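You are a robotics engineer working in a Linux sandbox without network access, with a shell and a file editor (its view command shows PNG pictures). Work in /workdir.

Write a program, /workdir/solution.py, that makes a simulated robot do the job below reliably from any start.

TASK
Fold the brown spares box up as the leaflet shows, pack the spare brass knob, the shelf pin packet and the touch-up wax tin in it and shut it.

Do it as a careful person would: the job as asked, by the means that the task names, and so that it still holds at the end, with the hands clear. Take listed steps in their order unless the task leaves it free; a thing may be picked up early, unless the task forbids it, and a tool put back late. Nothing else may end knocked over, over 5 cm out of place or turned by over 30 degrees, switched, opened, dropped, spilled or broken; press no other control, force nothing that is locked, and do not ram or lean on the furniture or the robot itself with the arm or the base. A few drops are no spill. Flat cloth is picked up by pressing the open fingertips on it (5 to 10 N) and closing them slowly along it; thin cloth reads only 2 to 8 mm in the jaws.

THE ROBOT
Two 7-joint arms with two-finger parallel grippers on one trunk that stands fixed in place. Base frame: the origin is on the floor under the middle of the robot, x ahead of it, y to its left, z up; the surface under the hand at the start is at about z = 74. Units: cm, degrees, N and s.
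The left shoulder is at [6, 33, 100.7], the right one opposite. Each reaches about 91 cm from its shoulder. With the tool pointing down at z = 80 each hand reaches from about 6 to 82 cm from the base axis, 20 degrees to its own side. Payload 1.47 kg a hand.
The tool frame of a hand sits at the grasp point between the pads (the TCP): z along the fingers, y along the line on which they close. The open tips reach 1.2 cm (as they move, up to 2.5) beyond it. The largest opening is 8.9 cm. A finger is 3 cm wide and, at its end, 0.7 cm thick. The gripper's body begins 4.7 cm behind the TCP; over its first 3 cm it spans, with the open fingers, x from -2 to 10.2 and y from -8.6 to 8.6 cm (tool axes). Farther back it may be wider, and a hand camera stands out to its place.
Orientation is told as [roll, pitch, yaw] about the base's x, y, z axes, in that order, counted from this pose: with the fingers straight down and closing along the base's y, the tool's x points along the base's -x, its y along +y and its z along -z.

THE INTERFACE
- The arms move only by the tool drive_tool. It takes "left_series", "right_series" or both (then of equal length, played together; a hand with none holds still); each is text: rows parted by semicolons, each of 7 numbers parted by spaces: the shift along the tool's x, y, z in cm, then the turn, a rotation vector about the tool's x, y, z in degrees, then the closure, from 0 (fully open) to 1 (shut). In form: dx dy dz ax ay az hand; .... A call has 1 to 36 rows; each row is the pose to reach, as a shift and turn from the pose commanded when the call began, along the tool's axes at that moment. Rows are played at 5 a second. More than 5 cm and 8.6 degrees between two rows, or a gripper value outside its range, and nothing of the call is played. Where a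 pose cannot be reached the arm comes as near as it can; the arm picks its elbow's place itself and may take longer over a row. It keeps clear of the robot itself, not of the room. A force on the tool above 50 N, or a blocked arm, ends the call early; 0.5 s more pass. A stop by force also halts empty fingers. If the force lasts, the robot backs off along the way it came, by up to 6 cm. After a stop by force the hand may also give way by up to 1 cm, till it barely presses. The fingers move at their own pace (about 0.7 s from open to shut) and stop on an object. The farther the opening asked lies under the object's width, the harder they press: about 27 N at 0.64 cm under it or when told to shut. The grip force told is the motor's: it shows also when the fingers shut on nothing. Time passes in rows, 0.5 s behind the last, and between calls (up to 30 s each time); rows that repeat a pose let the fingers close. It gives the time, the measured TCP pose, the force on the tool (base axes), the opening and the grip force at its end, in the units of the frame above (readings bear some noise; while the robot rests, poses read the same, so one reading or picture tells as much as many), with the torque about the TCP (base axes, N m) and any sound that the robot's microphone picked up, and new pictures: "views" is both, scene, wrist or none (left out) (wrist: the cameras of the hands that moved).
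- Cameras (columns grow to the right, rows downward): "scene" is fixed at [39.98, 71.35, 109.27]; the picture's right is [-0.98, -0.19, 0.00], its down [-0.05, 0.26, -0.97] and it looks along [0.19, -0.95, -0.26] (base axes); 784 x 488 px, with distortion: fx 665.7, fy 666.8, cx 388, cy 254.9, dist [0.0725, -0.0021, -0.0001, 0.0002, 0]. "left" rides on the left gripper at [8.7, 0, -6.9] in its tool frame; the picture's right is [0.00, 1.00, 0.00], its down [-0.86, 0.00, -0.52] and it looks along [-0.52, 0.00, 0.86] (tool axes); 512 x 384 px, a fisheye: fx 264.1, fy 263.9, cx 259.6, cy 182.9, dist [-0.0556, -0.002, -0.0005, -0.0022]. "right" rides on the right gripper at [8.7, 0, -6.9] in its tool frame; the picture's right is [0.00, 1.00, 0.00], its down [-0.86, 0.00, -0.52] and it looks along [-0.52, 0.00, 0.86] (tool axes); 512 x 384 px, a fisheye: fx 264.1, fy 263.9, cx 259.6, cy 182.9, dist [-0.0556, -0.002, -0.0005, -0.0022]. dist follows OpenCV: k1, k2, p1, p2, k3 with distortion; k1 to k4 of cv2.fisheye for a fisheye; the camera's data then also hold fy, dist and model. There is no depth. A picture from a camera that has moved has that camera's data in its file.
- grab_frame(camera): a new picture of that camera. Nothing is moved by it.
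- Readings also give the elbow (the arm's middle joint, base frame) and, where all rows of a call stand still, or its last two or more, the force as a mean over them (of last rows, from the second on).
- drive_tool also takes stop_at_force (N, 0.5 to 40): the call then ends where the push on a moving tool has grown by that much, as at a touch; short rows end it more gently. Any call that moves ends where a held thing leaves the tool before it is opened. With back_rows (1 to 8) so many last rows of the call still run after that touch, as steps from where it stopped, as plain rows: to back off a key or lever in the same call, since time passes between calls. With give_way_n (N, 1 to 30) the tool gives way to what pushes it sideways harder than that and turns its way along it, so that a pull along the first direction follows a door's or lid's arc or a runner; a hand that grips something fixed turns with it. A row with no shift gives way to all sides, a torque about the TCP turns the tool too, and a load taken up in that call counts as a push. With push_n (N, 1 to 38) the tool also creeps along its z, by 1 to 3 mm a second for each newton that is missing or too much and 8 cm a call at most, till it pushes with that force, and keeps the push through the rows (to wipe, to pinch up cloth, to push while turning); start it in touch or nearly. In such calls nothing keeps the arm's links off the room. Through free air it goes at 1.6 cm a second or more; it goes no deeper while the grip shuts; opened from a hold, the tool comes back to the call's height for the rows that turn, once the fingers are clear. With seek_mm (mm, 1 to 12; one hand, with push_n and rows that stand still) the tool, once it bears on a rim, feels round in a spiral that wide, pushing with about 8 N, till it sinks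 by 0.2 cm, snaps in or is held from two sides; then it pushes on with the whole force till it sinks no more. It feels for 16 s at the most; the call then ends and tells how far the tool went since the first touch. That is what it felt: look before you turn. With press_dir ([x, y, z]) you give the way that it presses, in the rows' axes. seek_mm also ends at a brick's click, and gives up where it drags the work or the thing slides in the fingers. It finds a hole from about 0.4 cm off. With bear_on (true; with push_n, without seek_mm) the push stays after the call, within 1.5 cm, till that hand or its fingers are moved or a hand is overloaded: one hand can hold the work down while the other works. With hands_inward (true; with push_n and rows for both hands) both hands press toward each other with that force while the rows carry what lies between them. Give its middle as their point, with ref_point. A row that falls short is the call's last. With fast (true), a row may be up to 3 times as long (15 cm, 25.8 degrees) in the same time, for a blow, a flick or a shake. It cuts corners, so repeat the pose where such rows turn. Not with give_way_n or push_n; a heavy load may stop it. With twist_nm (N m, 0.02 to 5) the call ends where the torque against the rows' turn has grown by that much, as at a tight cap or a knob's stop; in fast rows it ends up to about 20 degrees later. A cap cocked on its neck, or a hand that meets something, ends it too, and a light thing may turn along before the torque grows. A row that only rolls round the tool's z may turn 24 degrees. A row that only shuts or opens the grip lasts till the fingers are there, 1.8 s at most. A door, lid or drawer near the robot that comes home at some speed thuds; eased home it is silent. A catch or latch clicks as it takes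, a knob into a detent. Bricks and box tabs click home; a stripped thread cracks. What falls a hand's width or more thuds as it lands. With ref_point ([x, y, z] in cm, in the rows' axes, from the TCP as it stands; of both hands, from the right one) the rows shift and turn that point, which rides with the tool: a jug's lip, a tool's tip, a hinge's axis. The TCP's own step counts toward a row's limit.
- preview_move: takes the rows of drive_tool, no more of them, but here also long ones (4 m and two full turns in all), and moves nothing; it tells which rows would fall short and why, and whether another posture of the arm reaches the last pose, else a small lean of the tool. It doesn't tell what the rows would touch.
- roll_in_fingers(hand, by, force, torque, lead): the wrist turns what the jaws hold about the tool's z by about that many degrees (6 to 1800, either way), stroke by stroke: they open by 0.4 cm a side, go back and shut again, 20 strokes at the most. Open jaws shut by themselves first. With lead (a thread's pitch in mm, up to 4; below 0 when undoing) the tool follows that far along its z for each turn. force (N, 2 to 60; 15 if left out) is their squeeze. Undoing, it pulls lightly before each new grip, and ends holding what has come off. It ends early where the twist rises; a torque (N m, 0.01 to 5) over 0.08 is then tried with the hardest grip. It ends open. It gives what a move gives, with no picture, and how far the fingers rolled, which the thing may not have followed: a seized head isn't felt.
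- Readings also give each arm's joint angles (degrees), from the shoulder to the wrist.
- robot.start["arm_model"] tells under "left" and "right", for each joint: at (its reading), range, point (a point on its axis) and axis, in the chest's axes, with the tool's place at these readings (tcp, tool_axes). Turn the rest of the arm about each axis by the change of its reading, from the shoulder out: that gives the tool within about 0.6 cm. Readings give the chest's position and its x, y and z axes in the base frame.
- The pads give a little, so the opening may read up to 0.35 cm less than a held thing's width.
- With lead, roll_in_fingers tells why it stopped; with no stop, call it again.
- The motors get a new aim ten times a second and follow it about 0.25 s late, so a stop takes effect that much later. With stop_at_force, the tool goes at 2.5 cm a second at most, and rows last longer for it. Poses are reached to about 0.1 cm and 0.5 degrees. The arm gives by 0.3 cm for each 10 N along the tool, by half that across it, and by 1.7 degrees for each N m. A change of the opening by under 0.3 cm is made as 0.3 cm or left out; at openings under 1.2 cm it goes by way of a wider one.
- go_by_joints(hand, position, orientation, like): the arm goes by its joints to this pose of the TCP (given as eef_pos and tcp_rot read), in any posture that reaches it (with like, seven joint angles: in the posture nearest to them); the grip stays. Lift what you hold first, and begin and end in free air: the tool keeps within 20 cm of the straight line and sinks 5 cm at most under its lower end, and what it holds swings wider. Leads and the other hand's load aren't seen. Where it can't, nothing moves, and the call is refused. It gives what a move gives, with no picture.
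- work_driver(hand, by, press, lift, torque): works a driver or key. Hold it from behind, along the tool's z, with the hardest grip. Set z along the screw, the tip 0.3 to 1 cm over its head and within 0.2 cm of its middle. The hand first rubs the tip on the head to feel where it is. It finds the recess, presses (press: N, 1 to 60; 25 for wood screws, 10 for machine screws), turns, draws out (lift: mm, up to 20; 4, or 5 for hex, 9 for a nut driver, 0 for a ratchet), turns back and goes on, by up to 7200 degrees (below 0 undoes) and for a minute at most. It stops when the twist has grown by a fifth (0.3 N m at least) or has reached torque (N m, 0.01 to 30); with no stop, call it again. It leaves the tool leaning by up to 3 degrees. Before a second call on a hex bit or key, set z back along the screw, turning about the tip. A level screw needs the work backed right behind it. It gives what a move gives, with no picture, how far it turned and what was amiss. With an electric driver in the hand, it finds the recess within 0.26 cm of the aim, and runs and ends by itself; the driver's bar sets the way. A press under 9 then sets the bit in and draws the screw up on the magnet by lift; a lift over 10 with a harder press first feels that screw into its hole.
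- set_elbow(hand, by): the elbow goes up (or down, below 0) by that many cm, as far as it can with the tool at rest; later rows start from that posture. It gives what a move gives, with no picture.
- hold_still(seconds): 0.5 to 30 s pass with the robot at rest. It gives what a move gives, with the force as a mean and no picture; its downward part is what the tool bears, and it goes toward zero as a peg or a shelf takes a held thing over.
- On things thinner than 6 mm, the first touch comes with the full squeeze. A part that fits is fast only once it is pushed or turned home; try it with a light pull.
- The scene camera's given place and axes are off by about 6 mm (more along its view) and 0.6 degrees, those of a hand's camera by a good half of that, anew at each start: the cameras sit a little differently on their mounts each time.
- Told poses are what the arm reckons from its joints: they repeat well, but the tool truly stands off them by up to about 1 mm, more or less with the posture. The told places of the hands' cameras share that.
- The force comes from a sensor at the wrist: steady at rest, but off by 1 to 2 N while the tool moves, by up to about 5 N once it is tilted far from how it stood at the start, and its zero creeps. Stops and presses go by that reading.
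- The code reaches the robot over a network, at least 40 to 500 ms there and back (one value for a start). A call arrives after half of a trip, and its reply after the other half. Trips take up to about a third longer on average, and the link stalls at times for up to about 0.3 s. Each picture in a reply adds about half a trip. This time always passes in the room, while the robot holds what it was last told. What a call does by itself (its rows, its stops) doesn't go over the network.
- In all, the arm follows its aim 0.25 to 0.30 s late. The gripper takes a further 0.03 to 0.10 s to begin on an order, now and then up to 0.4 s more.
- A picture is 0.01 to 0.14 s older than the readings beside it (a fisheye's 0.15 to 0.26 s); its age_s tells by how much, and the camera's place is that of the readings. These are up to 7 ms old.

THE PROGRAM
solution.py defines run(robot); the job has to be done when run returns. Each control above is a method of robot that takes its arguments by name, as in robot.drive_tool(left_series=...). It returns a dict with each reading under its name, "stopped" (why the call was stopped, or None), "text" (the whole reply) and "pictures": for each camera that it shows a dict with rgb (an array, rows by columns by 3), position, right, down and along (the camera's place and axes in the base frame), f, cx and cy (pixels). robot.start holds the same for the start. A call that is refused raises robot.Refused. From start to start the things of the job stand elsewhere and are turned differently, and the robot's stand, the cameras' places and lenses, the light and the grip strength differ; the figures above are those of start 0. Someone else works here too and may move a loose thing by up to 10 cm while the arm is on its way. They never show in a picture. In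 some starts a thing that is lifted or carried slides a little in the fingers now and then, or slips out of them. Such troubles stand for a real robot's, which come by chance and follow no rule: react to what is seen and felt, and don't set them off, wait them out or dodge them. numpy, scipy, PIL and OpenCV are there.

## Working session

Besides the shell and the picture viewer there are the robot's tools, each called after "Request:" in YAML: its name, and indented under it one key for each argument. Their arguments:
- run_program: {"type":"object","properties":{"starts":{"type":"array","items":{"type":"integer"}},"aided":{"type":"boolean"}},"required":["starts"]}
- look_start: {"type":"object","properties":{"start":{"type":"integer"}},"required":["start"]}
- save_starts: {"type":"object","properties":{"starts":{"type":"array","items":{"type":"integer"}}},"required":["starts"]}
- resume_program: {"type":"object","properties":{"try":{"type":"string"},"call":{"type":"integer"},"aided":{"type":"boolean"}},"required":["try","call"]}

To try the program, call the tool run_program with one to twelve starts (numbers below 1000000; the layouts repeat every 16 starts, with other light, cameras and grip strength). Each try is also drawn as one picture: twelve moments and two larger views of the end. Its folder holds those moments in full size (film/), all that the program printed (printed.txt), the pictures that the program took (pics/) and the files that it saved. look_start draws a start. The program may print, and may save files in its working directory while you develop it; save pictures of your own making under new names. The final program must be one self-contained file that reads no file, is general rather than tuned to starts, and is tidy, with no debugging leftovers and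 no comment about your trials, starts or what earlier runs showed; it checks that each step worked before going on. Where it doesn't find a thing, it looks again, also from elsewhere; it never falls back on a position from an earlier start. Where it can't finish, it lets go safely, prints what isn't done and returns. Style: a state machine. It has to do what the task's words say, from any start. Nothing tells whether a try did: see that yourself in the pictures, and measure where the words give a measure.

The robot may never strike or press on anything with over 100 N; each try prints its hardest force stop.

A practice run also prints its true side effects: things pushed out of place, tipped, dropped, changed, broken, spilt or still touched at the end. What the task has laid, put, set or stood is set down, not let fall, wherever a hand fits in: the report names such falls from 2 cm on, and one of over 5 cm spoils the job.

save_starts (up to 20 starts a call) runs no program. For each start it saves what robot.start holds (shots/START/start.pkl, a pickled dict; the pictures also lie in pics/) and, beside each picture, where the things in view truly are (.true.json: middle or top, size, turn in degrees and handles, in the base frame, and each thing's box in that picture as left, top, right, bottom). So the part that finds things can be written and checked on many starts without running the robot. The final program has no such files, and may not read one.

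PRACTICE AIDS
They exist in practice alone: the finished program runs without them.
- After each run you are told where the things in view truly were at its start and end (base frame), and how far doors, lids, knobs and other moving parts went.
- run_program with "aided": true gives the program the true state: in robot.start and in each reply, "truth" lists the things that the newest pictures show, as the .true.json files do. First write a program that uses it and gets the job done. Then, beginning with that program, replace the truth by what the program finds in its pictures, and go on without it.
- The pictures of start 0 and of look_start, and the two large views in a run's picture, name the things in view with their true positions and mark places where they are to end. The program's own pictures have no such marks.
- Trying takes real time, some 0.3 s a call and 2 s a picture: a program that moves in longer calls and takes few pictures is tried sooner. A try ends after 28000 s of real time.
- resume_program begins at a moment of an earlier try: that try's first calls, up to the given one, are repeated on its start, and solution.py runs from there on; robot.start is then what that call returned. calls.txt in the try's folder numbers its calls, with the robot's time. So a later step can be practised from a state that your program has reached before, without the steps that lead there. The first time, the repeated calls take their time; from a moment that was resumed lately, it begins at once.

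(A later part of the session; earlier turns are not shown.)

```bash
cd /workdir && cat src/3_box.py src/4a_fit.py
```

```text
# ---------------------------------------------------------------- the box and the spares

CARD = 0.3
SIDE_HINGE, SIDE_EDGE, EAR_HINGE, EAR_END = 8.15, 12.97, 6.82, -12.8
FRONT_HINGE, TOP_HINGE, INNER_HINGE, FRONT_EDGE = -7.17, -11.98, -12.65, -17.35
BACK_HINGE, LID_HINGE, FLAP_HINGE, FLAP_EDGE, WING_HINGE = 7.16, 11.96, 25.25, 29.15, 7.67
LID_LENGTH = FLAP_HINGE - LID_HINGE
WALL_TOP = 5.11
NEAR, FAR, FRONT, BACK = 1, -1, -1, 1


def side_name(sx):
    return ('near' if sx == NEAR else 'far') + ' side'


def ear_name(sx, sy):
    return ('near' if sx == NEAR else 'far') + (' back' if sy == BACK else ' front') + ' ear'


def wing_name(sx):
    return ('near' if sx == NEAR else 'far') + ' wing'


Panel = namedtuple('Panel', 'parent outward outline cut')


def make_panels():
    """The blank's panels, parents first. An outline is convex and begins with the panel's own
    crease; `cut` numbers those of its edges that are cut."""
    panels = {}

    def add(name, parent, outward, outline, cut):
        panels[name] = Panel(parent, outward, np.array(outline, float), cut)

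    def strip(half, first, last, end=None):
        return [(-half, first), (half, first), (end or half, last), (-(end or half), last)]

    add('floor', None, Y, strip(SIDE_HINGE, FRONT_HINGE, BACK_HINGE), ())
    add('front wall', 'floor', -Y, strip(8.2, FRONT_HINGE, TOP_HINGE), (1, 3))
    add('wall top', 'front wall', -Y, strip(8.0, TOP_HINGE, INNER_HINGE), (1, 3))
    add('inner wall', 'wall top', -Y, strip(7.85, INNER_HINGE, FRONT_EDGE, 7.65), (1, 2, 3))
    add('back wall', 'floor', Y, strip(8.2, BACK_HINGE, LID_HINGE), (1, 3))
    add('lid', 'back wall', Y, strip(WING_HINGE, LID_HINGE, FLAP_HINGE), ())
    add('lid flap', 'lid', Y, strip(7.25, FLAP_HINGE, FLAP_EDGE, 6.1), (1, 2, 3))
    for sx in (NEAR, FAR):
        add(side_name(sx), 'floor', sx * X, [(sx * x, y) for y, x in strip(EAR_HINGE, SIDE_HINGE, SIDE_EDGE)], (2,))
        for sy, end in ((FRONT, -EAR_END), (BACK, 12.4)):
            corners = [(8.45, EAR_HINGE), (12.8, EAR_HINGE), (12.8, end - 2), (11.8, end), (8.45, end)]
            add(ear_name(sx, sy), side_name(sx), sy * Y, [(sx * x, sy * y) for x, y in corners], (1, 2, 3, 4))
        corners = [(0.7, 0), (12.65, 0), (11.2, 3.95), (4.7, 3.95), (2.6, 2.8), (1.3, 1.3)]
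        add(wing_name(sx), 'lid', sx * X, [(sx * (WING_HINGE + d), LID_HINGE + s) for s, d in corners], (1, 2, 3, 4, 5))
    return panels


PANELS = make_panels()


def place_panels(box, fold):
    """For each panel the turn and shift that take the flat blank's points to the base frame."""
    placed = {'floor': (box.axes, box.origin + CARD / 2 * Z)}
    for name, panel in PANELS.items():
        if panel.parent:
            R, shift = placed[panel.parent]
            hinge, bend = np.array([*panel.outline[0], 0]), turn(np.cross(panel.outward, Z), fold[name])
            placed[name] = (R @ bend, shift + R @ (hinge - bend @ hinge))
    return placed


def front_point(wall, beta, along, top=None):
    """Y and Z of a point on the inner wall's outer face, `along` from its crease. The front wall
    stands at `wall`; the wall top and the inner wall are bent from it by `beta` together."""
    top = min(90, 0.65 * beta) if top is None else top
    y, z = FRONT_HINGE, CARD / 2
    for length, angle in ((FRONT_HINGE - TOP_HINGE, wall), (TOP_HINGE - INNER_HINGE, wall + top),
                          (along, wall + beta)):
        y, z = y - length * cos(angle), z + length * sin(angle)
    return y - CARD / 2 * sin(wall + beta), z - CARD / 2 * cos(wall + beta)


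def lid_axes(back, lid):
    """The middle of the lid's hinge, the direction along the lid, and its inner face's normal."""
    wall, slope = LID_HINGE - BACK_HINGE, back + lid
    return (np.array([0, BACK_HINGE + wall * cos(back), CARD / 2 + wall * sin(back)]),
            np.array([0, cos(slope), sin(slope)]), np.array([0, -sin(slope), cos(slope)]))


Spare = namedtuple('Spare', 'length width height colour spot hand_yaw')
SPARES = {      # spot and hand_yaw: where in the box it goes, and how the hand is turned there
    'spare brass knob': Spare(3.0, 3.0, 2.8, 'gold', (0.2, -2.7), 90),
    'shelf pin packet': Spare(5.0, 3.4, 1.8, 'green', (3.6, 1.4), 180),
    'touch-up wax tin': Spare(4.5, 4.5, 1.9, 'blue', (-3.6, 1.0), 180),
}
DISH, DISH_FLOOR = (25.0, 11.0), 0.4


def footprint(frame, length, width, hollow=False):
    """Points that fill a rectangle, or a circle if its sides are equal, or that line its rim."""
    x, y = (a.ravel() for a in np.meshgrid(*(np.linspace(-side / 2, side / 2, int(4 * side)) for side in (length, width))))
    depth = length / 2 - np.hypot(x, y) if length == width else np.minimum(length / 2 - abs(x), width / 2 - abs(y))
    return frame.to_base(np.column_stack([x, y, 0 * x])[(depth >= 0) & (depth < (0.5 if hollow else np.inf))])


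def clearance(points, frame, xs, ys):
    """How far the nearest point stays out of a rectangle in a frame; below 0 if one lies in it."""
    x, y, _ = frame.from_base(points).T
    return np.min(np.max([xs[0] - x, x - xs[1], ys[0] - y, y - ys[1]], axis=0), initial=99)

# ---------------------------------------------------------------- pictures and the box's edges

def disc(size):
    return cv2.getStructuringElement(cv2.MORPH_ELLIPSE, (size, size))


def without_specks(mask, size):
    return cv2.morphologyEx(mask.astype(np.uint8), cv2.MORPH_OPEN, disc(size))


def sample(image, pixels):
    """An image's values at pixels that come as an array of rows by columns by 2."""
    return cv2.remap(image, pixels.astype(np.float32), None, cv2.INTER_LINEAR, borderValue=0)


class Picture:
    """A picture of a hand's fisheye camera. `mount` corrects the camera's told place and axes."""

    def __init__(self, hand, data, mount):
        self.hand, self.mount, self.rgb = hand, mount, data['rgb']
        self.told = np.array(data['position']), np.array([data['right'], data['down'], data['along']])
        self.focal, self.centre = np.array([data['f'], data['fy']]), np.array([data['cx'], data['cy']])
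        self.lens = [*data['dist'][::-1], 1]
        red, green, blue = np.log(cv2.GaussianBlur(self.rgb.astype(np.float32), (0, 0), 0.8) + 12).transpose(2, 0, 1)
        self.tone = np.dstack([(red + green + blue) / 3, 1.5 * (red - green), 1.5 * (green - blue)])
        tint = np.dstack([red - green, green - blue])
        self.tint = tint - np.median(tint[red - blue > 0.3], axis=0)       # against the table and the card
        warmth = self.tint.sum(axis=2)
        dark = without_specks(self.rgb.max(axis=2) < np.where(warmth < -0.2, 62, 36), 7)
        self.lit = 1 - cv2.dilate(dark, disc(7)).astype(np.float32)
        self.usable = 1 - cv2.dilate(dark | without_specks(warmth < -0.3, 7), disc(9)).astype(np.float32)

    def camera(self, mount=None):
        mount = self.mount if mount is None else mount
        position, axes = self.told
        return position + mount[:3] @ axes, Rotation.from_rotvec(mount[3:], degrees=True).as_matrix() @ axes

    def project(self, points, mount=None):
        position, axes = self.camera(mount)
        ray = (points - position) @ axes.T
        off = np.linalg.norm(ray[..., :2], axis=-1, keepdims=True) + 1e-9
        angle = np.arctan2(off, ray[..., 2:])
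        radius = np.where(angle < 1.15, angle * np.polyval(self.lens, angle ** 2), 3)
        return self.centre + self.focal * radius * ray[..., :2] / off

    def from_above(self, image, corner, size, cell, height):
        """The image as seen straight from above on a level; rows run along y, columns along x."""
        x, y = np.meshgrid(*(corner[k] + cell * np.arange(size) for k in (0, 1)))
        return sample(image, self.project(np.dstack([x, y, np.full_like(x, TABLE_Z + height)])))


class Edges:
    """Points along those edges of the folded blank that a picture can show."""

    def __init__(self, picture, box, fold, names=PANELS, spacing=0.5):
        placed, eye = place_panels(box, fold), picture.camera()[0]
        parts = [(name, *part) for name in names for part in self.lines(name, fold[name])]
        owners, points, along = [], [np.zeros((0, 3))], [np.zeros((0, 3))]
        for name, a, b, normals in parts:
            R, shift = placed[name]
            count = max(1, int(np.linalg.norm(b - a) / spacing))
            row = a + (b - a) * (np.arange(count)[:, None] + 0.5) / count
            row = row[(((eye - shift) @ R - row) @ np.array(normals).T).max(axis=1) > 0]
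            owners += [name] * len(row)
            points.append(row)
            along.append(np.tile(unit(b - a), (len(row), 1)))
        self.owners, self.flat, self.along = np.array(owners), np.vstack(points), np.vstack(along)
        self.keep(~self.hidden(placed, eye))

    @staticmethod
    def lines(name, angle):
        """Ends of a panel's edges on the flat blank, with the normals of the faces that meet there."""
        panel = PANELS[name]
        corners = np.pad(panel.outline, ((0, 0), (0, 1)))
        for k in panel.cut:
            a, b = corners[k], corners[(k + 1) % len(corners)]
            rim = np.cross(unit(b - a), Z)
            rim *= np.sign(rim @ (a - corners.mean(axis=0)))
            for face in (Z, -Z):
                yield a + CARD / 2 * face, b + CARD / 2 * face, (face, rim)
        if angle > 12:
            between = cos(angle / 2) * Z + sin(angle / 2) * panel.outward
            for offset in (CARD / 2 / cos(angle / 2) * between, -CARD / 2 * between):
                parent_face = cos(angle) * Z + sin(angle) * panel.outward
                faces = (between,) if offset[2] > 0 else (-Z, -parent_face)
                yield corners[0] + offset, corners[1] + offset, faces

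    def keep(self, chosen):
        self.owners, self.flat, self.along = self.owners[chosen], self.flat[chosen], self.along[chosen]

    def points(self, placed, step=0.0):
        points = self.flat + step * self.along
        for name in set(self.owners):
            mine, (R, shift) = self.owners == name, placed[name]
            points[mine] = points[mine] @ R.T + shift
        return points

    def hidden(self, placed, eye):
        points = self.points(placed)
        hidden = np.zeros(len(points), bool)
        for name, (R, shift) in placed.items():
            start, sight = (points - shift) @ R, (eye - points) @ R
            sight /= np.linalg.norm(sight, axis=1, keepdims=True)
            corners = PANELS[name].outline
            sides = np.roll(corners, -1, axis=0) - corners
            for level in (CARD / 2, -CARD / 2):
                way = (level - start[:, 2]) / (sight[:, 2] + 1e-9)
                hit = (start + way[:, None] * sight)[:, None, :2] - corners
                side = sides[:, 0] * hit[..., 1] - sides[:, 1] * hit[..., 0]
                hidden |= (way > 0.12) & ((side > 0).all(axis=1) | (side < 0).all(axis=1)) & (self.owners != name)
        return hidden

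    def profiles(self, picture, placed, offsets):
        """Keeps the points that fall on usable parts of the picture. Tells their pixels, the edges'
        normals there, and the picture's slope across each edge at these offsets from it."""
        pixels = picture.project(self.points(placed))
        along = picture.project(self.points(placed, 0.1)) - pixels
        length = np.linalg.norm(along, axis=1)
        chosen = (sample(picture.usable, pixels[:, None])[:, 0] > 0.99) & (length > 0.15) if len(pixels) else []
        self.keep(chosen)
        if not len(self.flat):
            return None
        pixels, along = pixels[chosen], along[chosen] / length[chosen, None]
        normals = along[:, ::-1] * [-1, 1]
        across = pixels[:, None] + offsets[:, None] * normals[:, None]
        slope = sum(side * sample(picture.tone, across + step * along[:, None] + side * normals[:, None])
                    for side in (-1, 1) for step in (-3, -1.5, 0, 1.5, 3)) / 10
        return pixels, normals, np.linalg.norm(slope, axis=2)


def clearness(slope):
    return slope ** 2 / (slope ** 2 + 0.015 ** 2)


def edge_support(pictures, box, fold, names=PANELS):
    """For each stretch of picture that these panels' edges cross, how clear an edge is there."""
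    found, placed = [np.zeros(0)], place_panels(box, fold)
    for picture in pictures:
        seen = Edges(picture, box, fold, names, 0.3).profiles(picture, placed, np.linspace(-1.5, 1.5, 5))
        if seen:
            pixels, _, slope = seen
            distinct = np.unique(pixels // 5 @ [1, 1000], return_index=True)[1]
            found.append(clearness(slope[distinct].max(axis=1)))
    return np.concatenate(found)


def refine(pictures, box, fold, spread, blurs=(3.0, 1.5), mounts=None):
    """Fits the box's place, the panels' angles (`spread` tells how far each may be off) and, if
    asked, the cameras' mounts, by drawing the model's edges toward those in the pictures."""
    names, hands = list(spread), list(mounts or ())
    first = np.concatenate([[box.x, box.y, box.yaw], [fold[name] for name in names], np.zeros(6 * len(hands))])
    doubt = np.concatenate([[3, 3, 10], list(spread.values()), np.tile([0.3] * 3 + [0.4] * 3, len(hands))])
    offsets = np.arange(-10, 10.1, 0.5)

    def unpack(v):
        return Frame(*v[:3]), Counter({**fold, **dict(zip(names, v[3:]))}), dict(zip(hands, v[3 + len(names):].reshape(-1, 6)))

    values = first.copy()
    for blur in blurs:
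        nudged = [unpack(values + 0.02 * step) for step in np.eye(len(values))]
        nudged = [(place_panels(b, f), m) for b, f, m in nudged]
        box, now, corrected = unpack(values)
        gains, peaks = [], []
        for picture in pictures:
            picture.mount = corrected.get(picture.hand, picture.mount)
            edges = Edges(picture, box, now)
            seen = edges.profiles(picture, place_panels(box, now), offsets)
            if seen:
                pixels, normals, slope = seen
                gains.append(np.column_stack([((picture.project(edges.points(placed), m.get(picture.hand)) - pixels)
                                               * normals).sum(axis=1) / 0.02 for placed, m in nudged]))
                top = (slope >= np.roll(slope, 1, axis=1)) & (slope > np.roll(slope, -1, axis=1))
                peaks.append(top * clearness(slope) * slope / (slope.max(axis=1, keepdims=True) + 1e-6))
        if not gains:
            break
        gain, peak, change = np.vstack(gains), np.vstack(peaks), np.zeros(len(values))
        for width in np.geomspace(blur, blur / 2, 8):
            pull = peak * np.exp(-0.5 * ((offsets - (gain @ change)[:, None]) / width) ** 2)
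            total = pull.sum(axis=1)
            weight = total / (total + 0.15) / 3 ** 2
            change = np.linalg.solve((gain.T * weight) @ gain + np.diag(doubt ** -2.0),
                                     gain.T @ (weight * (pull @ offsets) / (total + 1e-9)) + (first - values) / doubt ** 2)
        values += change
    box, now, corrected = unpack(values)
    if mounts:
        mounts.update(corrected)
    return box, now


def search(pictures, box, fold, reach, turns, cell=0.25):
    """The places, within `reach` of the box and turned from it by one of `turns`, at which the
    model's level edges run along the most edges in the pictures; the best comes first."""
    window, margin = 2 * int(reach / cell) + 1, int(34 / cell)
    corner = box.origin[:2] - cell * (window // 2 + margin)
    scores = np.zeros((len(turns), window, window), np.float32)
    for picture in pictures:
        edges, placed, fields = Edges(picture, box, fold, spacing=0.8), place_panels(box, fold), {}
        points = edges.points(placed)
        for point, along in zip(points - box.origin, edges.points(placed, 1) - points):
            if abs(along[2]) > 0.3:
                continue
            level = round(point[2] / 0.3) * 0.3 if point[2] < 6 else round(point[2])
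            if level not in fields:
                tone, usable = (picture.from_above(image, corner, window + 2 * margin, cell, level)
                                for image in (picture.tone, picture.usable))
                slope = cv2.Sobel(tone, -1, 1, 0, scale=1 / 8) + 1j * cv2.Sobel(tone, -1, 0, 1, scale=1 / 8)
                field = (slope ** 2).sum(axis=2) / ((np.abs(slope) ** 2).sum(axis=2) + 0.02 ** 2)
                field *= cv2.erode(usable, disc(3))
                fields[level] = [cv2.GaussianBlur(part.copy(), (0, 0), 1) for part in (field.real, field.imag)]
            for score, angle in zip(scores, turns):
                spin = np.exp(1j * np.radians(angle))
                spot, normal = complex(*point[:2]) * spin / cell, (1j * complex(*along[:2]) * spin) ** 2
                row, column = margin + round(spot.imag), margin + round(spot.real)
                for field, part in zip(fields[level], (normal.real, normal.imag)):
                    score += float(part) * field[row:row + window, column:column + window]
    tops = np.argwhere(scores == maximum_filter(scores, 5))
    tops = tops[np.argsort(-scores[tuple(tops.T)])[:4]]
    return [Frame(box.x + cell * (column - window // 2), box.y + cell * (row - window // 2), box.yaw + turns[k])
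            for k, row, column in tops]


def borne_by(name):
    """A panel and all panels that hang on it."""
    return [name] + [other for child, panel in PANELS.items() if panel.parent == name for other in borne_by(child)]


def best_angles(pictures, box, fold, choices):
    """Out of these choices for some panels, the angles at which their edges are seen most clearly."""
    names = {borne for name in choices for borne in borne_by(name)}

    def score(angles):
        trial = Counter({**fold, **angles})
        return (edge_support(pictures, box, trial, names) - 0.55).sum() - 0.03 * sum(abs(angles[n] - fold[n]) for n in angles)

    return Counter({**fold, **max((dict(zip(choices, angles)) for angles in product(*choices.values())), key=score)})


def seek_angles(pictures, box, fold, panels, jointly=False):
    """Seeks these panels' angles anew, anywhere between flat and a little past the given ones."""
    most = {name: int(fold[name]) + 25 for name in panels}
    if jointly:
        fold = best_angles(pictures, box, fold, {name: range(0, most[name], 5) for name in panels[:2]})
    for name in panels:
        fold = best_angles(pictures, box, fold, {name: range(0, most[name], 2)})
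    return fold


def fit(pictures, box, fold, panels):
    """Fits the box, and the angles of `panels`, from about where they are."""
    spread = {name: 3.0 if name in panels else 2.0 for name in PANELS if fold[name] > 0 or name in panels}
    box, fitted = refine(pictures, box, fold, spread, (5.0, 3.5, 2.0))
    for name in panels:
        fitted = best_angles(pictures, box, fitted, {name: fitted[name] + np.arange(-9, 10, 1.5)})
    box, fitted = refine(pictures, box, fitted, spread, (2.0, 1.2))
    support = edge_support(pictures, box, fitted)
    return Fit(box, Counter({**fold, **{name: fitted[name] for name in panels}}),
               (support.sum() + 5) / (len(support) + 10), (support - 0.6).sum())
```

```bash
cd /workdir && cat src/4b_eyes.py
```

```text
class Eyes:
    """Finds the box, the spares and what stands about them with the hands' cameras."""

    CORNER = np.array([15.0, -60.0])        # of the part of the room that is searched

    def __init__(self, robot):
        self.robot = robot
        self.mounts = {hand: np.zeros(6) for hand in HANDS}
        self.table_edge = self.CORNER[0]
        self.obstacles = np.zeros((0, 3))
        self.dish = None
        self.spares = {}

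    def view(self, hand):
        return Picture(hand, self.robot.grab_frame(camera=hand)['pictures'][hand], self.mounts[hand])

    def find_box(self, pictures, box, guesses, panels=(), reach=11, turns=24, least=0.66):
        """The box's place and its panels' angles. The first guess at the angles is the likeliest;
        the box is sought where it was, and then wherever it fits best."""
        def fits(place, jointly=False):
            sought = [seek_angles(pictures, place, guesses[0], panels, jointly)] if panels else []
            first, *others = (fit(pictures, place, fold, panels) for fold in guesses + sought)
            return [first._replace(score=first.score + 3)] + others

        found = fits(box)
        if max(trial.agreement for trial in found) < 0.87:
            for place in search(pictures, box, guesses[0], reach, np.arange(-turns, turns + 1, 2))[:3]:
                found += fits(place, jointly=len(panels) > 1)
                if max(trial.agreement for trial in found) > 0.83:
                    break
        best = max(found, key=lambda trial: trial.score)
        if best.agreement < least:
            raise Setback('the box was not found in the pictures')
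        return best.box, best.fold

    def calibrate(self, pictures, box):
        """Corrects the cameras' mounts from pictures that show the flat blank from several sides."""
        mounts = dict(self.mounts)
        box, flat = refine(pictures, box, Counter(), {}, (6, 3, 1.5, 1.2), mounts)
        if edge_support(pictures, box, flat).mean() < 0.8:
            raise Setback('the pictures of the blank do not agree')
        self.mounts = mounts
        return box

    def map_table(self, pictures, box):
        """Finds the table's near edge, and the grey and white things on it: the dish and the leaflet."""
        cell, size = 0.5, 220
        steps, seen, foreign = [], 0, 0
        for picture in pictures:
            tone, tint, lit = (picture.from_above(image, self.CORNER, size, cell, 0.4)
                               for image in (picture.tone, picture.tint, picture.lit))
            shade = np.ma.array(tone[..., 0] + 2 * tint[..., 1], mask=lit < 0.99)[40:190]
            steps.append(shade[:, 4:] - shade[:, :-4])
            seen, foreign = seen + (lit > 0.99), foreign + (lit > 0.99) * (tint[..., 1] < -0.14)
        steps, xs = np.ma.vstack(steps), self.CORNER[0] + cell * np.arange(size)
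        step = np.ma.median(steps, axis=0).filled(0) * (steps.count(axis=0) > 30) * (xs[2:-2] < box.x)
        self.table_edge = xs[2:-2][step.argmax()] if step.max() > 0.15 else xs[2:-2][step != 0].min()
        rows, columns = np.nonzero(without_specks((foreign > 0) & (foreign == seen) & (xs > self.table_edge + 1), 4))
        self.obstacles = np.column_stack([xs[columns], self.CORNER[1] + cell * rows, np.full(len(rows), TABLE_Z)])

    def find_spares(self, picture):
        """Notes where the spares and their dish lie; tells which of the spares this picture shows."""
        cell, size, (eye, axes) = 0.125, 640, picture.camera()
        corner = eye[:2] + (eye[2] - TABLE_Z) * axes[2, :2] - cell * size / 2
        layers = np.dstack([picture.tint, picture.tone[..., 0], picture.lit])
        redness, yellowness, shade, lit = picture.from_above(layers, corner, size, cell, 1.6).transpose(2, 0, 1)
        brightness = np.exp(shade - np.median(shade[lit > 0.5]))

        def outlines(mask):
            mask = without_specks(cv2.morphologyEx((mask & (shade > 3.2)).astype(np.uint8), cv2.MORPH_CLOSE, disc(5)), 5)
            for contour in cv2.findContours(mask, cv2.RETR_EXTERNAL, cv2.CHAIN_APPROX_SIMPLE)[0]:
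                hull = (corner + cell * cv2.convexHull(contour)[:, 0]).astype(np.float32)
                x, y = hull.mean(axis=0)
                if 0 < x - self.table_edge < 58 and abs(y) < 48:
                    yield hull

        for hull in outlines((redness + yellowness < -0.22) & (lit > 0.5)):
            middle, sides, yaw = oriented_box(hull)
            if np.abs(sides - DISH).max() < 1.5:
                self.dish = Frame(*middle, yaw)
        likeness = {'gold': yellowness / 0.5,
                    'green': np.minimum(-redness - 0.15, yellowness + 0.36) / 0.25,
                    'blue': -(redness / 2 + yellowness + 0.35) * brightness / 0.3}
        found = {}
        for name, spare in SPARES.items():
            best = 1.4
            for hull in (hull for least in (0.45, 0.6, 0.8, 1.1) for hull in outlines(likeness[spare.colour] > least)):
                sweep = (hull.mean(axis=0) - eye[:2]) / (eye[2] - TABLE_Z - 1)
                middle, sides, yaw = oriented_box(hull, sweep)
                misfit = np.abs(sides - [spare.length, spare.width]).max()
                if misfit < best:
                    best, found[name] = misfit, Frame(*middle, yaw)
        self.spares.update(found)
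        return found


def oriented_box(hull, sweep=(0, 0)):
    """Middle, length and width, and yaw of the rectangle round an outline, less the `sweep`
    by which a slanted view draws out a thing that has height."""
    middle, sides, yaw = cv2.minAreaRect(hull)
    sides = sides - np.abs(turn(Z, -yaw)[:2, :2] @ sweep)
    return (middle, sides, yaw) if sides[0] >= sides[1] else (middle, sides[::-1], yaw + 90)
```

```bash
cd /workdir && sed -n 1,430p src/5_job.py
```

```text
# ---------------------------------------------------------------- the job

SIDES = [side_name(sx) for sx in (NEAR, FAR)]
WINGS = [wing_name(sx) for sx in (NEAR, FAR)]


class Job:
    """A state machine: each state does one step, checks it, and returns the next state.
    After a setback the hands let go, the box is looked at anew, and the step is tried again."""

    TRIES = 5
    FALL_BACK = {'lock_front': 'seat_tabs', 'tuck_flap': 'close_wings'}
    POSTURE = [-10, 35, 35, 110, -10, 50, -140]     # elbow over the arm, clear of the joints' ends
    REACH = 62

    def __init__(self, robot):
        self.robot = robot
        self.arms = Arms(robot)
        self.eyes = Eyes(robot)
        self.box = self.work_place = None
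        self.fold = Counter()       # each panel's angle
        self.unseen = []            # panels that were bent since the last look
        self.grip = None            # the hand that holds the box down, and where
        self.calibrated = False
        self.packed = []
        self.grasps = {name: [] for name in SPARES}

    def run(self):
        state, setbacks = 'survey', Counter()
        while state:
            self.log('==', state)
            try:
                state = getattr(self, state)()
            except (Setback, self.robot.Refused) as setback:
                self.log('FAILED', state, setback)
                setbacks[state] += 1
                self.retreat()
                if setbacks[state] >= self.TRIES:
                    print(f'Gave up at the step "{state}": {setback}.', self.undone())
                    return
                state = self.FALL_BACK.get(state, state)
        print('The box is folded, packed and shut.')

    def undone(self):
        left = ['fold the box'] * (self.fold['lid flap'] < 30 or self.unseen == ['lid flap'])
        left += [f'pack the {name}' for name in SPARES if name not in self.packed] + ['shut the lid']
        return f'Not done: {", ".join(left)}.'

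    def retreat(self):
        """Lets go of the card, takes both hands up and aside, and looks at the box from there."""
        arms = self.arms
        for hand in sorted(HANDS, key=lambda hand: bool(self.grip) and hand == self.grip[0]):
            p, R, gap = arms.aim[hand] = arms.measured(hand)
            with suppress(Setback, self.robot.Refused):
                if arms.tip(hand)[2] < TABLE_Z + 22:
                    gap = min(OPEN, gap + 1.5)
                    arms.travel({hand: [Pose(p, R, gap), Pose(p - 5 * R[:, 2], R, gap)]}, step=1.2)
                    arms.rise(hand, 14)
                if self.box:
                    self.park(hand, attitude(90, 20) if hand == 'left' else attitude(-90, -25), OPEN)
        self.grip = None
        if self.box:
            with suppress(Setback):
                self.see()

    # ---- helpers

    def move(self, hand, way, **options):
        self.arms.travel({hand: way}, **options)

    def work(self, hand, way, **options):
        self.arms.work({hand: way}, **options)

    def push(self, hand, direction, force, way=None, **options):
        self.arms.press(hand, self.box.axes @ direction, force, way, **options)

    def tip(self, hand, finger=0, dx=0):
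        return self.box.from_base(self.arms.tip(hand, finger, dx))

    def force(self, hand):
        return self.arms.force(hand) @ self.box.axes

    def will_bend(self, angles):
        """Notes at what angles panels should come to rest; the next look measures them."""
        self.fold, self.unseen = Counter({**self.fold, **angles}), list(angles)

    def see(self, *panels):
        """Finds the box anew, with the angles of these panels and of those that were bent."""
        pictures = [self.eyes.view(hand) for hand in HANDS]
        panels = [name for name in PANELS if name in panels or name in self.unseen]
        self.box, self.fold = self.eyes.find_box(pictures, self.box, self.fold, panels)
        self.log('see', panels)
        self.unseen = []

    def expect(self, panel, low, high=180):
        if not low <= self.fold[panel] <= high:
            raise Setback(f'the {panel} stands at {self.fold[panel]:.0f} degrees')

    def hold(self, hand, y, R, gap=0):
        """One hand keeps the box down on the table."""
        if self.grip == (hand, y):
            return
        self.let_go()
        tilt = np.hypot(R[2, 0], R[2, 1])
        self.move(hand, self.box.pose([0, y, 12], R, gap))
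        self.move(hand, self.box.pose([0, y, CARD + 0.5 + tilt * (FINGER_HALF if gap else SHUT_HALF)], R, gap), step=2)
        self.arms.bear_down(hand, 25)
        self.grip = (hand, y)

    def let_go(self):
        if self.grip:
            hand, self.grip = self.grip[0], None
            self.work(hand, self.arms.shifted(hand, 2 * Z), step=0.7)
            self.arms.rise(hand, 13)
            self.park(hand)

    def park(self, hand, R=None, gap=None):
        """Takes a hand up and out to its own end of the box."""
        aim = self.arms.aim[hand]
        spot = [0, -20, 15] if hand == 'left' else [0, 24, 26 if self.fold['back wall'] > 20 else 15]
        way = [self.box.pose(spot, self.box.axes.T @ aim.R, aim.gap)]
        if R is not None:
            way.append(self.box.pose(spot, R, aim.gap if gap is None else gap))
        self.move(hand, way)

    # ---- finding the blank and bringing it within reach of both hands

    def survey(self):
        """Looks over the table, from other places too if the blank does not show."""
        for x, y, z in ((41, 22, 28), (48, 14, 34), (36, 28, 36)):
            for hand, sign in (('left', 1), ('right', -1)):
                self.move(hand, Pose(np.array([x, sign * y, TABLE_Z + z]), TOOL_DOWN, OPEN))
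                self.arms.repose(hand, self.arms.aim[hand], self.POSTURE)
            pictures = [self.eyes.view(hand) for hand in HANDS]
            with suppress(Setback):
                self.box, _ = self.eyes.find_box(pictures, Frame(56, -10, 180), self.fold, reach=24, turns=70)
                break
        else:
            raise Setback('the blank was not found')
        self.eyes.map_table(pictures, self.box)
        self.eyes.find_spares(pictures[0])
        self.work_place = self.choose_work_place()
        self.log('plan', self.eyes.table_edge, self.work_place, self.eyes.dish, self.eyes.spares)
        return 'slide_blank'

    def choose_work_place(self):
        """A place on the table that both arms reach well, with room for the hands around it."""
        edge = self.eyes.table_edge
        best_x = max(46, min(51, edge + 19))

        def place(x, y):
            return Frame(x, y, 180 + np.interp(x, [47, 56], [8, 0]) * np.interp(y, [-20, -6], [0, 1]))

        def cost(frame):
            room = min(clearance(self.eyes.obstacles, frame, (-half, half), ys)
                       for half, ys in ((5, (-23.5, 33)), (15, (-19.5, 26))))
            return 3 * max(0, -room) + abs(frame.x - best_x) - 0.3 * frame.y

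        return min((place(x, y) for x in max(46, edge + 9) + np.arange(12) for y in range(-26, -5)), key=cost)

    def off_place(self):
        goal = self.work_place
        return np.hypot(self.box.x - goal.x, self.box.y - goal.y) + abs(self.box.yaw - goal.yaw) / 3

    def slide_blank(self):
        """Takes the flat blank between both hands by its ends and slides it to the work place."""
        def room(end):
            return min(2, clearance(self.eyes.obstacles, self.box, (end[0] - 0.6, end[0] + 0.6), (end[1] - 4, end[1])))

        front = max(((10.4, EAR_END), (0, FRONT_EDGE), (-10.4, EAR_END)), key=room)
        ends = {'left': (*front, FRONT), 'right': (np.clip(front[0], -4, 4), FLAP_EDGE, BACK)}
        level = dict.fromkeys(HANDS, 0.08)

        def at(box, off, z=0.0):
            return {hand: box.pose([x, y + sy * off, level[hand] + z], attitude(-90 * sy), dx=FINGER_HALF)
                    for hand, (x, y, sy) in ends.items()}

        def squeeze():
            for hand in HANDS:
                level[hand] += np.clip(0.08 - self.tip(hand)[2], -0.1, 0.1) + (self.force(hand)[2] > 4) * 0.06
            self.log('slide', off, self.tip('left'), self.tip('right'), self.force('left'), self.force('right'))
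            return (self.force('right')[1] - self.force('left')[1]) / 2

        self.arms.travel(at(self.box, 1, 10))
        self.see()
        self.arms.travel(at(self.box, 0.8, 0.8))
        self.arms.work(at(self.box, 0.8), step=0.3)
        off = -0.1
        for _ in range(6):
            self.arms.work(at(self.box, off), step=0.3)
            lack = 7 - squeeze()
            if lack < 1.5:
                break
            off -= min(0.25, lack / 24)
        if lack > 4:
            raise Setback('the blank is not between the hands')
        start = np.array([self.box.x, self.box.y, self.box.yaw])
        change = np.array([self.work_place.x, self.work_place.y, self.work_place.yaw]) - start
        legs = int(np.ceil((np.hypot(*change[:2]) + 0.45 * abs(change[2])) / 6))
        for leg in range(legs):
            stations = [at(Frame(*start + t * change), off) for t in (leg + np.linspace(0, 1, 9)) / legs]
            self.arms.work({hand: [station[hand] for station in stations] for hand in HANDS})
            self.box = Frame(*start + (leg + 1) / legs * change)
            off -= np.clip((7 - squeeze()) / 24, -0.15, 0.15)
        self.arms.work(at(self.box, 0.8), step=0.3)
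        self.arms.travel(at(self.box, 1, 16))
        self.see()
        if self.off_place() > 3:
            raise Setback('the blank did not follow the hands')
        return 'start_sides' if self.calibrated else 'calibrate'

    def calibrate(self):
        """Shows the flat blank to each hand's camera from several sides."""
        views = []
        for hand, sign in (('left', 1), ('right', -1)):
            for tip, yaw, lean in (([3, 2 - 4 * sign, 17], 180, 10), ([0, 2 - 3 * sign, 11], 90, 20), ([-1, 2, 12], 30, 0)):
                self.move(hand, self.box.pose(tip, attitude(sign * yaw, sign * lean), OPEN))
                views.append(self.eyes.view(hand))
            self.move(hand, self.box.pose([10 * sign, -16 * sign, 15], attitude(35 * sign, 20 * sign)))
        self.box, self.calibrated = self.eyes.calibrate(views, self.box), True
        self.log('mounts', *self.eyes.mounts.values())
        return 'start_sides'

    # ---- leaflet step 2: the side walls

    def start_sides(self):
        """Gives both side walls a first bend, so that a finger can get behind them."""
        if self.off_place() > 4:
            return 'slide_blank'
        if min(self.fold[name] for name in SIDES) < 7:
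            self.squeeze_sides()
        self.arms.travel({'left': self.box.pose([6, -18, 15], attitude(45, 20)),
                          'right': self.box.pose([-6, 18, 15], attitude(-45, -20))})
        self.see()
        for name in SIDES:
            self.expect(name, 7)
        return 'slide_blank' if self.off_place() > 4 else 'fold_sides'

    def squeeze_sides(self):
        """Squeezes the blank across its side walls while lifting their edges, so that both rise."""
        sides = {'left': NEAR, 'right': FAR}
        length = SIDE_EDGE - SIDE_HINGE
        trim = {hand: np.zeros(3) for hand in HANDS}
        level = dict.fromkeys(HANDS, SHUT_HALF * sin(25))

        def at(x, z):
            return {hand: self.box.pose([sx * (x + FINGER_HALF), 0, level[hand] + z] + trim[hand], attitude(0, 25 * sx))
                    for hand, sx in sides.items()}

        def steer(angle):
            squeeze = (self.force('left')[0] - self.force('right')[0]) / 2
            lack = np.clip((np.interp(angle, [8, 18, 31], [26, 19, 12]) - squeeze) / 18, -0.6, 0.6)
            for hand, sx in sides.items():
                tip, up = self.tip(hand) - level[hand] * Z, self.force(hand)[2]
                trim[hand] += [-sx * lack, -0.7 * tip[1], 0.8 * (length * sin(angle) - tip[2])]
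                if tip[2] < 0.05 and up > 3:
                    trim[hand][2] += (up - 3) / 30
            self.log('steer', angle, self.force('left'), self.force('right'), self.tip('left'), self.tip('right'))
            return squeeze

        self.arms.travel(at(SIDE_EDGE + 1, 9))
        self.see()
        self.arms.travel(at(SIDE_EDGE + 0.7, 0.8))
        self.arms.work(at(SIDE_EDGE + 0.7, -0.2), step=0.3)
        level.update({hand: max(0.15, self.tip(hand)[2]) for hand in HANDS})
        self.log('level', level['left'], level['right'])
        if max(level.values()) > 0.42:
            raise Setback('a finger came down on the blank')
        self.will_bend(dict.fromkeys(SIDES, 18))
        for _ in range(4):
            self.arms.work(at(SIDE_EDGE - 0.3, 0), step=0.3)
            steer(0)
        for angle in (4, 8, 13, 18, 24, 31, 39):
            self.arms.work(at(SIDE_HINGE + length * cos(angle) - 0.3, length * sin(angle)), step=0.25)
            if steer(angle) < 3:
                break
        else:
            self.arms.wait(3)
        trim = {hand: np.zeros(3) for hand in HANDS}
        self.arms.work(at(SIDE_EDGE + 0.6, 2.2), step=0.35)
        self.arms.travel(at(SIDE_EDGE + 1, 13))

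    def look_from_left(self, *panels):
        self.move('left', self.box.pose([0, -6, 13], attitude(90, 20), OPEN))
        self.see(*panels)

    def fold_sides(self):
        """Bends each side wall well past upright, so that it springs back to about upright."""
        self.hold('right', 10, attitude(-30, -25))
        self.look_from_left(*SIDES)
        for sx in (NEAR, FAR):
            if self.fold[side_name(sx)] < 70:
                self.bend_side(sx)
                self.look_from_left()
                self.expect(side_name(sx), 70)
        return 'fold_front_ears'

    def bend_side(self, sx):
        R = attitude(90, 20)
        finger, low = finger_toward(R, sx * X), FINGER_HALF * sin(20)

        def at(x, z):
            return self.box.pose([sx * x, -3, z + low], R, OPEN, finger)

        def on_wall(a, bite=0.0):
            if a < 85:
                return at(SIDE_HINGE + length * cos(a) + 0.15 * sin(a) - bite, length * sin(a) - overlap(a))
            return at(SIDE_HINGE + 3.8 * cos(a) + 0.15 * sin(a), 0.15 + 3.8 * sin(a) - 0.15 * cos(a))

        def overlap(a):
            return np.interp(a, [30, 60], [min(1.4, length * sin(rest) - 0.1), 1.4])

        length, rest = SIDE_EDGE - SIDE_HINGE, min(self.fold[side_name(sx)], 45)
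        self.will_bend({side_name(sx): 81})
        self.move('left', at(SIDE_EDGE + 0.6, 7))
        self.move('left', at(SIDE_EDGE + 0.6, length * sin(rest) - overlap(rest) + 0.3), step=2)
        self.work('left', [on_wall(rest), on_wall(rest, 0.35), on_wall(rest + 8, 0.35), on_wall(rest + 16, 0.2)], step=0.3)
        self.work('left', [on_wall(a) for a in np.linspace(rest + 24, 132, 12)], step=1)
        self.push('left', [-0.35 * sx, 0, -0.94], 10, rows=25)
        self.log('side', self.force('left'), self.tip('left', finger))
        self.move('left', [on_wall(a) for a in np.linspace(132, 65, 6)] + [at(11, 7)], step=1.5)

    # ---- leaflet step 3: the four ears

    def fold_front_ears(self):
        if self.grip is None:
            self.hold('right', 10, attitude(-30, -25))
            self.look_from_left()
        self.fold_ears('left', FRONT, attitude(90, 20), self.look_from_left)
        self.park('left', attitude(180, 25), 0)
        return 'fold_back_ears'

    def look_from_right(self, *panels):
        self.move('right', self.box.pose([0, 9, 13], attitude(-90, -20), OPEN))
        self.see(*panels)

    def fold_back_ears(self):
        self.hold('left', -10, attitude(180, 25))
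        self.look_from_right()
        self.fold_ears('right', BACK, attitude(-90, -20), self.look_from_right)
        self.park('right', attitude(180, -22), 0)
        return 'raise_front'

    def fold_ears(self, hand, sy, R, look):
        for sx in (NEAR, FAR):
            name = ear_name(sx, sy)
            if self.fold[name] < 76:
                self.will_bend({name: 87})
                self.bend_ear(hand, sx, sy, R)
                look()
                self.expect(name, 76, 110)

    def bend_ear(self, hand, sx, sy, R):
        """One finger sweeps the ear round, then the jaws pinch it toward its side wall."""
        inner = finger_toward(R, -sx * X)
        reach, most = (4.0, 148) if sy == FRONT else (3.7, 153)

        def at(x, y, z, gap, finger=inner):
            return self.box.pose([sx * x, sy * y, z], R, gap, finger)

        def on_ear(a):
            x = SIDE_HINGE + 0.05 - reach * sin(a) + 0.15 * cos(a) + np.interp(a, [60, 90], [1.2, 0])
            outer = np.interp(a, [60, 105, 120], [14, 10.5, 8.4])
            return at(x, EAR_HINGE + reach * cos(a) + 0.15 * sin(a) + FINGER_HALF, 2, min(OPEN, outer - x))

        beside = EAR_HINGE + reach + FINGER_HALF
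        self.move(hand, at(12, beside, 7.5, 2.5))
        self.move(hand, at(12, beside, 2, 2.5), step=2)
        self.work(hand, [on_ear(a) for a in [*np.linspace(0, 105, 9), *np.linspace(108, most, 9)]], step=1)
        self.arms.wait(5)
        y = EAR_HINGE + reach * cos(most) + FINGER_HALF + 0.1
        self.move(hand, [at(8.2, y, 2, 7.5, -inner), at(8.2, y, 4, 7.5, -inner), at(9.6, y, 7.5, OPEN, -inner)], step=1)

    # ---- leaflet steps 4 and 5: the front wall, rolled over the ears and locked

    def edge_pose(self, sy, y, z, lean, spin=0, nod=0):
        """The fingers' narrow faces against the blank's front or back end."""
        return self.box.pose([0, y, z], attitude((spin - 90) * sy, -lean * sy, nod), 2.4, dx=FINGER_HALF)

    def lift_edge(self, hand, sy, hinge, edge, height, force):
        """Gets under a cut edge that lies on the table: one finger lifts it by friction, the other
        stays low, takes it over, and leans back into a ramp. A raised edge needs only the ramp."""
        length, half = abs(edge - hinge), 1.2 + SHUT_HALF

        def at(z, above, lean, spin, nod):
            out = np.sqrt(length ** 2 - (z + above * cos(lean)) ** 2) + half * abs(sin(spin)) - above * sin(lean)
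            return self.edge_pose(sy, hinge + sy * out, level + z, lean, spin, nod)

        if height > 2.8:
            self.move(hand, [self.edge_pose(sy, edge + sy, z, 40) for z in (height + 6, 2.3)])
            return
        self.move(hand, self.edge_pose(sy, edge + sy, 10, 0, 5))
        self.move(hand, self.edge_pose(sy, edge + sy, 0.6, 0, 5))
        self.work(hand, self.edge_pose(sy, edge + sy, -0.2, 0, 5), step=0.3)
        level = self.tip(hand)[2]
        stations = [(0, 0, 0, 5, 0), (0.5, 0.4, 0, 5, 15), (0.5, 0.4, 0, -5, 15), (0.6, 0.8, 8, -5, 0), (2.1, 0.8, 38, 0, 0)]
        self.work(hand, [self.edge_pose(sy, edge + sy, level, 0, 5), at(*stations[0])], step=0.3)
        self.push(hand, -sy * Y, force)
        for first, last in zip(stations, stations[1:]):
            self.log('edge', self.force(hand), self.tip(hand, dx=FINGER_HALF))
            offset = (self.arms.aim[hand].p - at(*first).p) * [1, 1, 0]
            if np.linalg.norm(offset) > 1.5:
                raise Setback('the fingers lost the edge')
            way = [at(*station) for station in np.linspace(first, last, 7)[1:]]
            self.push(hand, -sy * Y, force, [pose._replace(p=pose.p + offset) for pose in way])
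        self.log('edge', self.force(hand), self.tip(hand, dx=FINGER_HALF), truth=1)

    def raise_front(self):
        def under(a):
            r = np.interp(a, [12, 15, 25, 45, 70, 90], [9.3, 8.9, 8.3, 8.2, 8.4, 8.6])
            return self.edge_pose(FRONT, FRONT_HINGE - r * cos(a) - 0.15 * sin(a), 0.15 + r * sin(a),
                                  np.interp(a, [12, 15], [40, 48]))

        def over(beta):
            return self.edge_pose(FRONT, *front_point(94, beta, 3.7), 42)

        def look():
            self.move('left', self.box.pose([0, -15, 14], attitude(90, 15), OPEN))
            self.see()

        self.hold('right', 2.5, attitude(180, -22))
        look()
        top = self.fold['wall top']
        height = front_point(self.fold['front wall'], top + self.fold['inner wall'], INNER_HINGE - FRONT_EDGE, top)[1]
        self.will_bend({'front wall': 52, 'wall top': 16})
        self.lift_edge('left', FRONT, FRONT_HINGE, FRONT_EDGE, height, 5)
        self.work('left', [under(a) for a in [*np.linspace(14, 17, 3), *np.linspace(22, 88, 10)]], step=0.7, turn_step=4)
        self.work('left', [over(beta) for beta in (10, 22, 34, 45)], step=0.6)
        self.arms.wait(5)
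```

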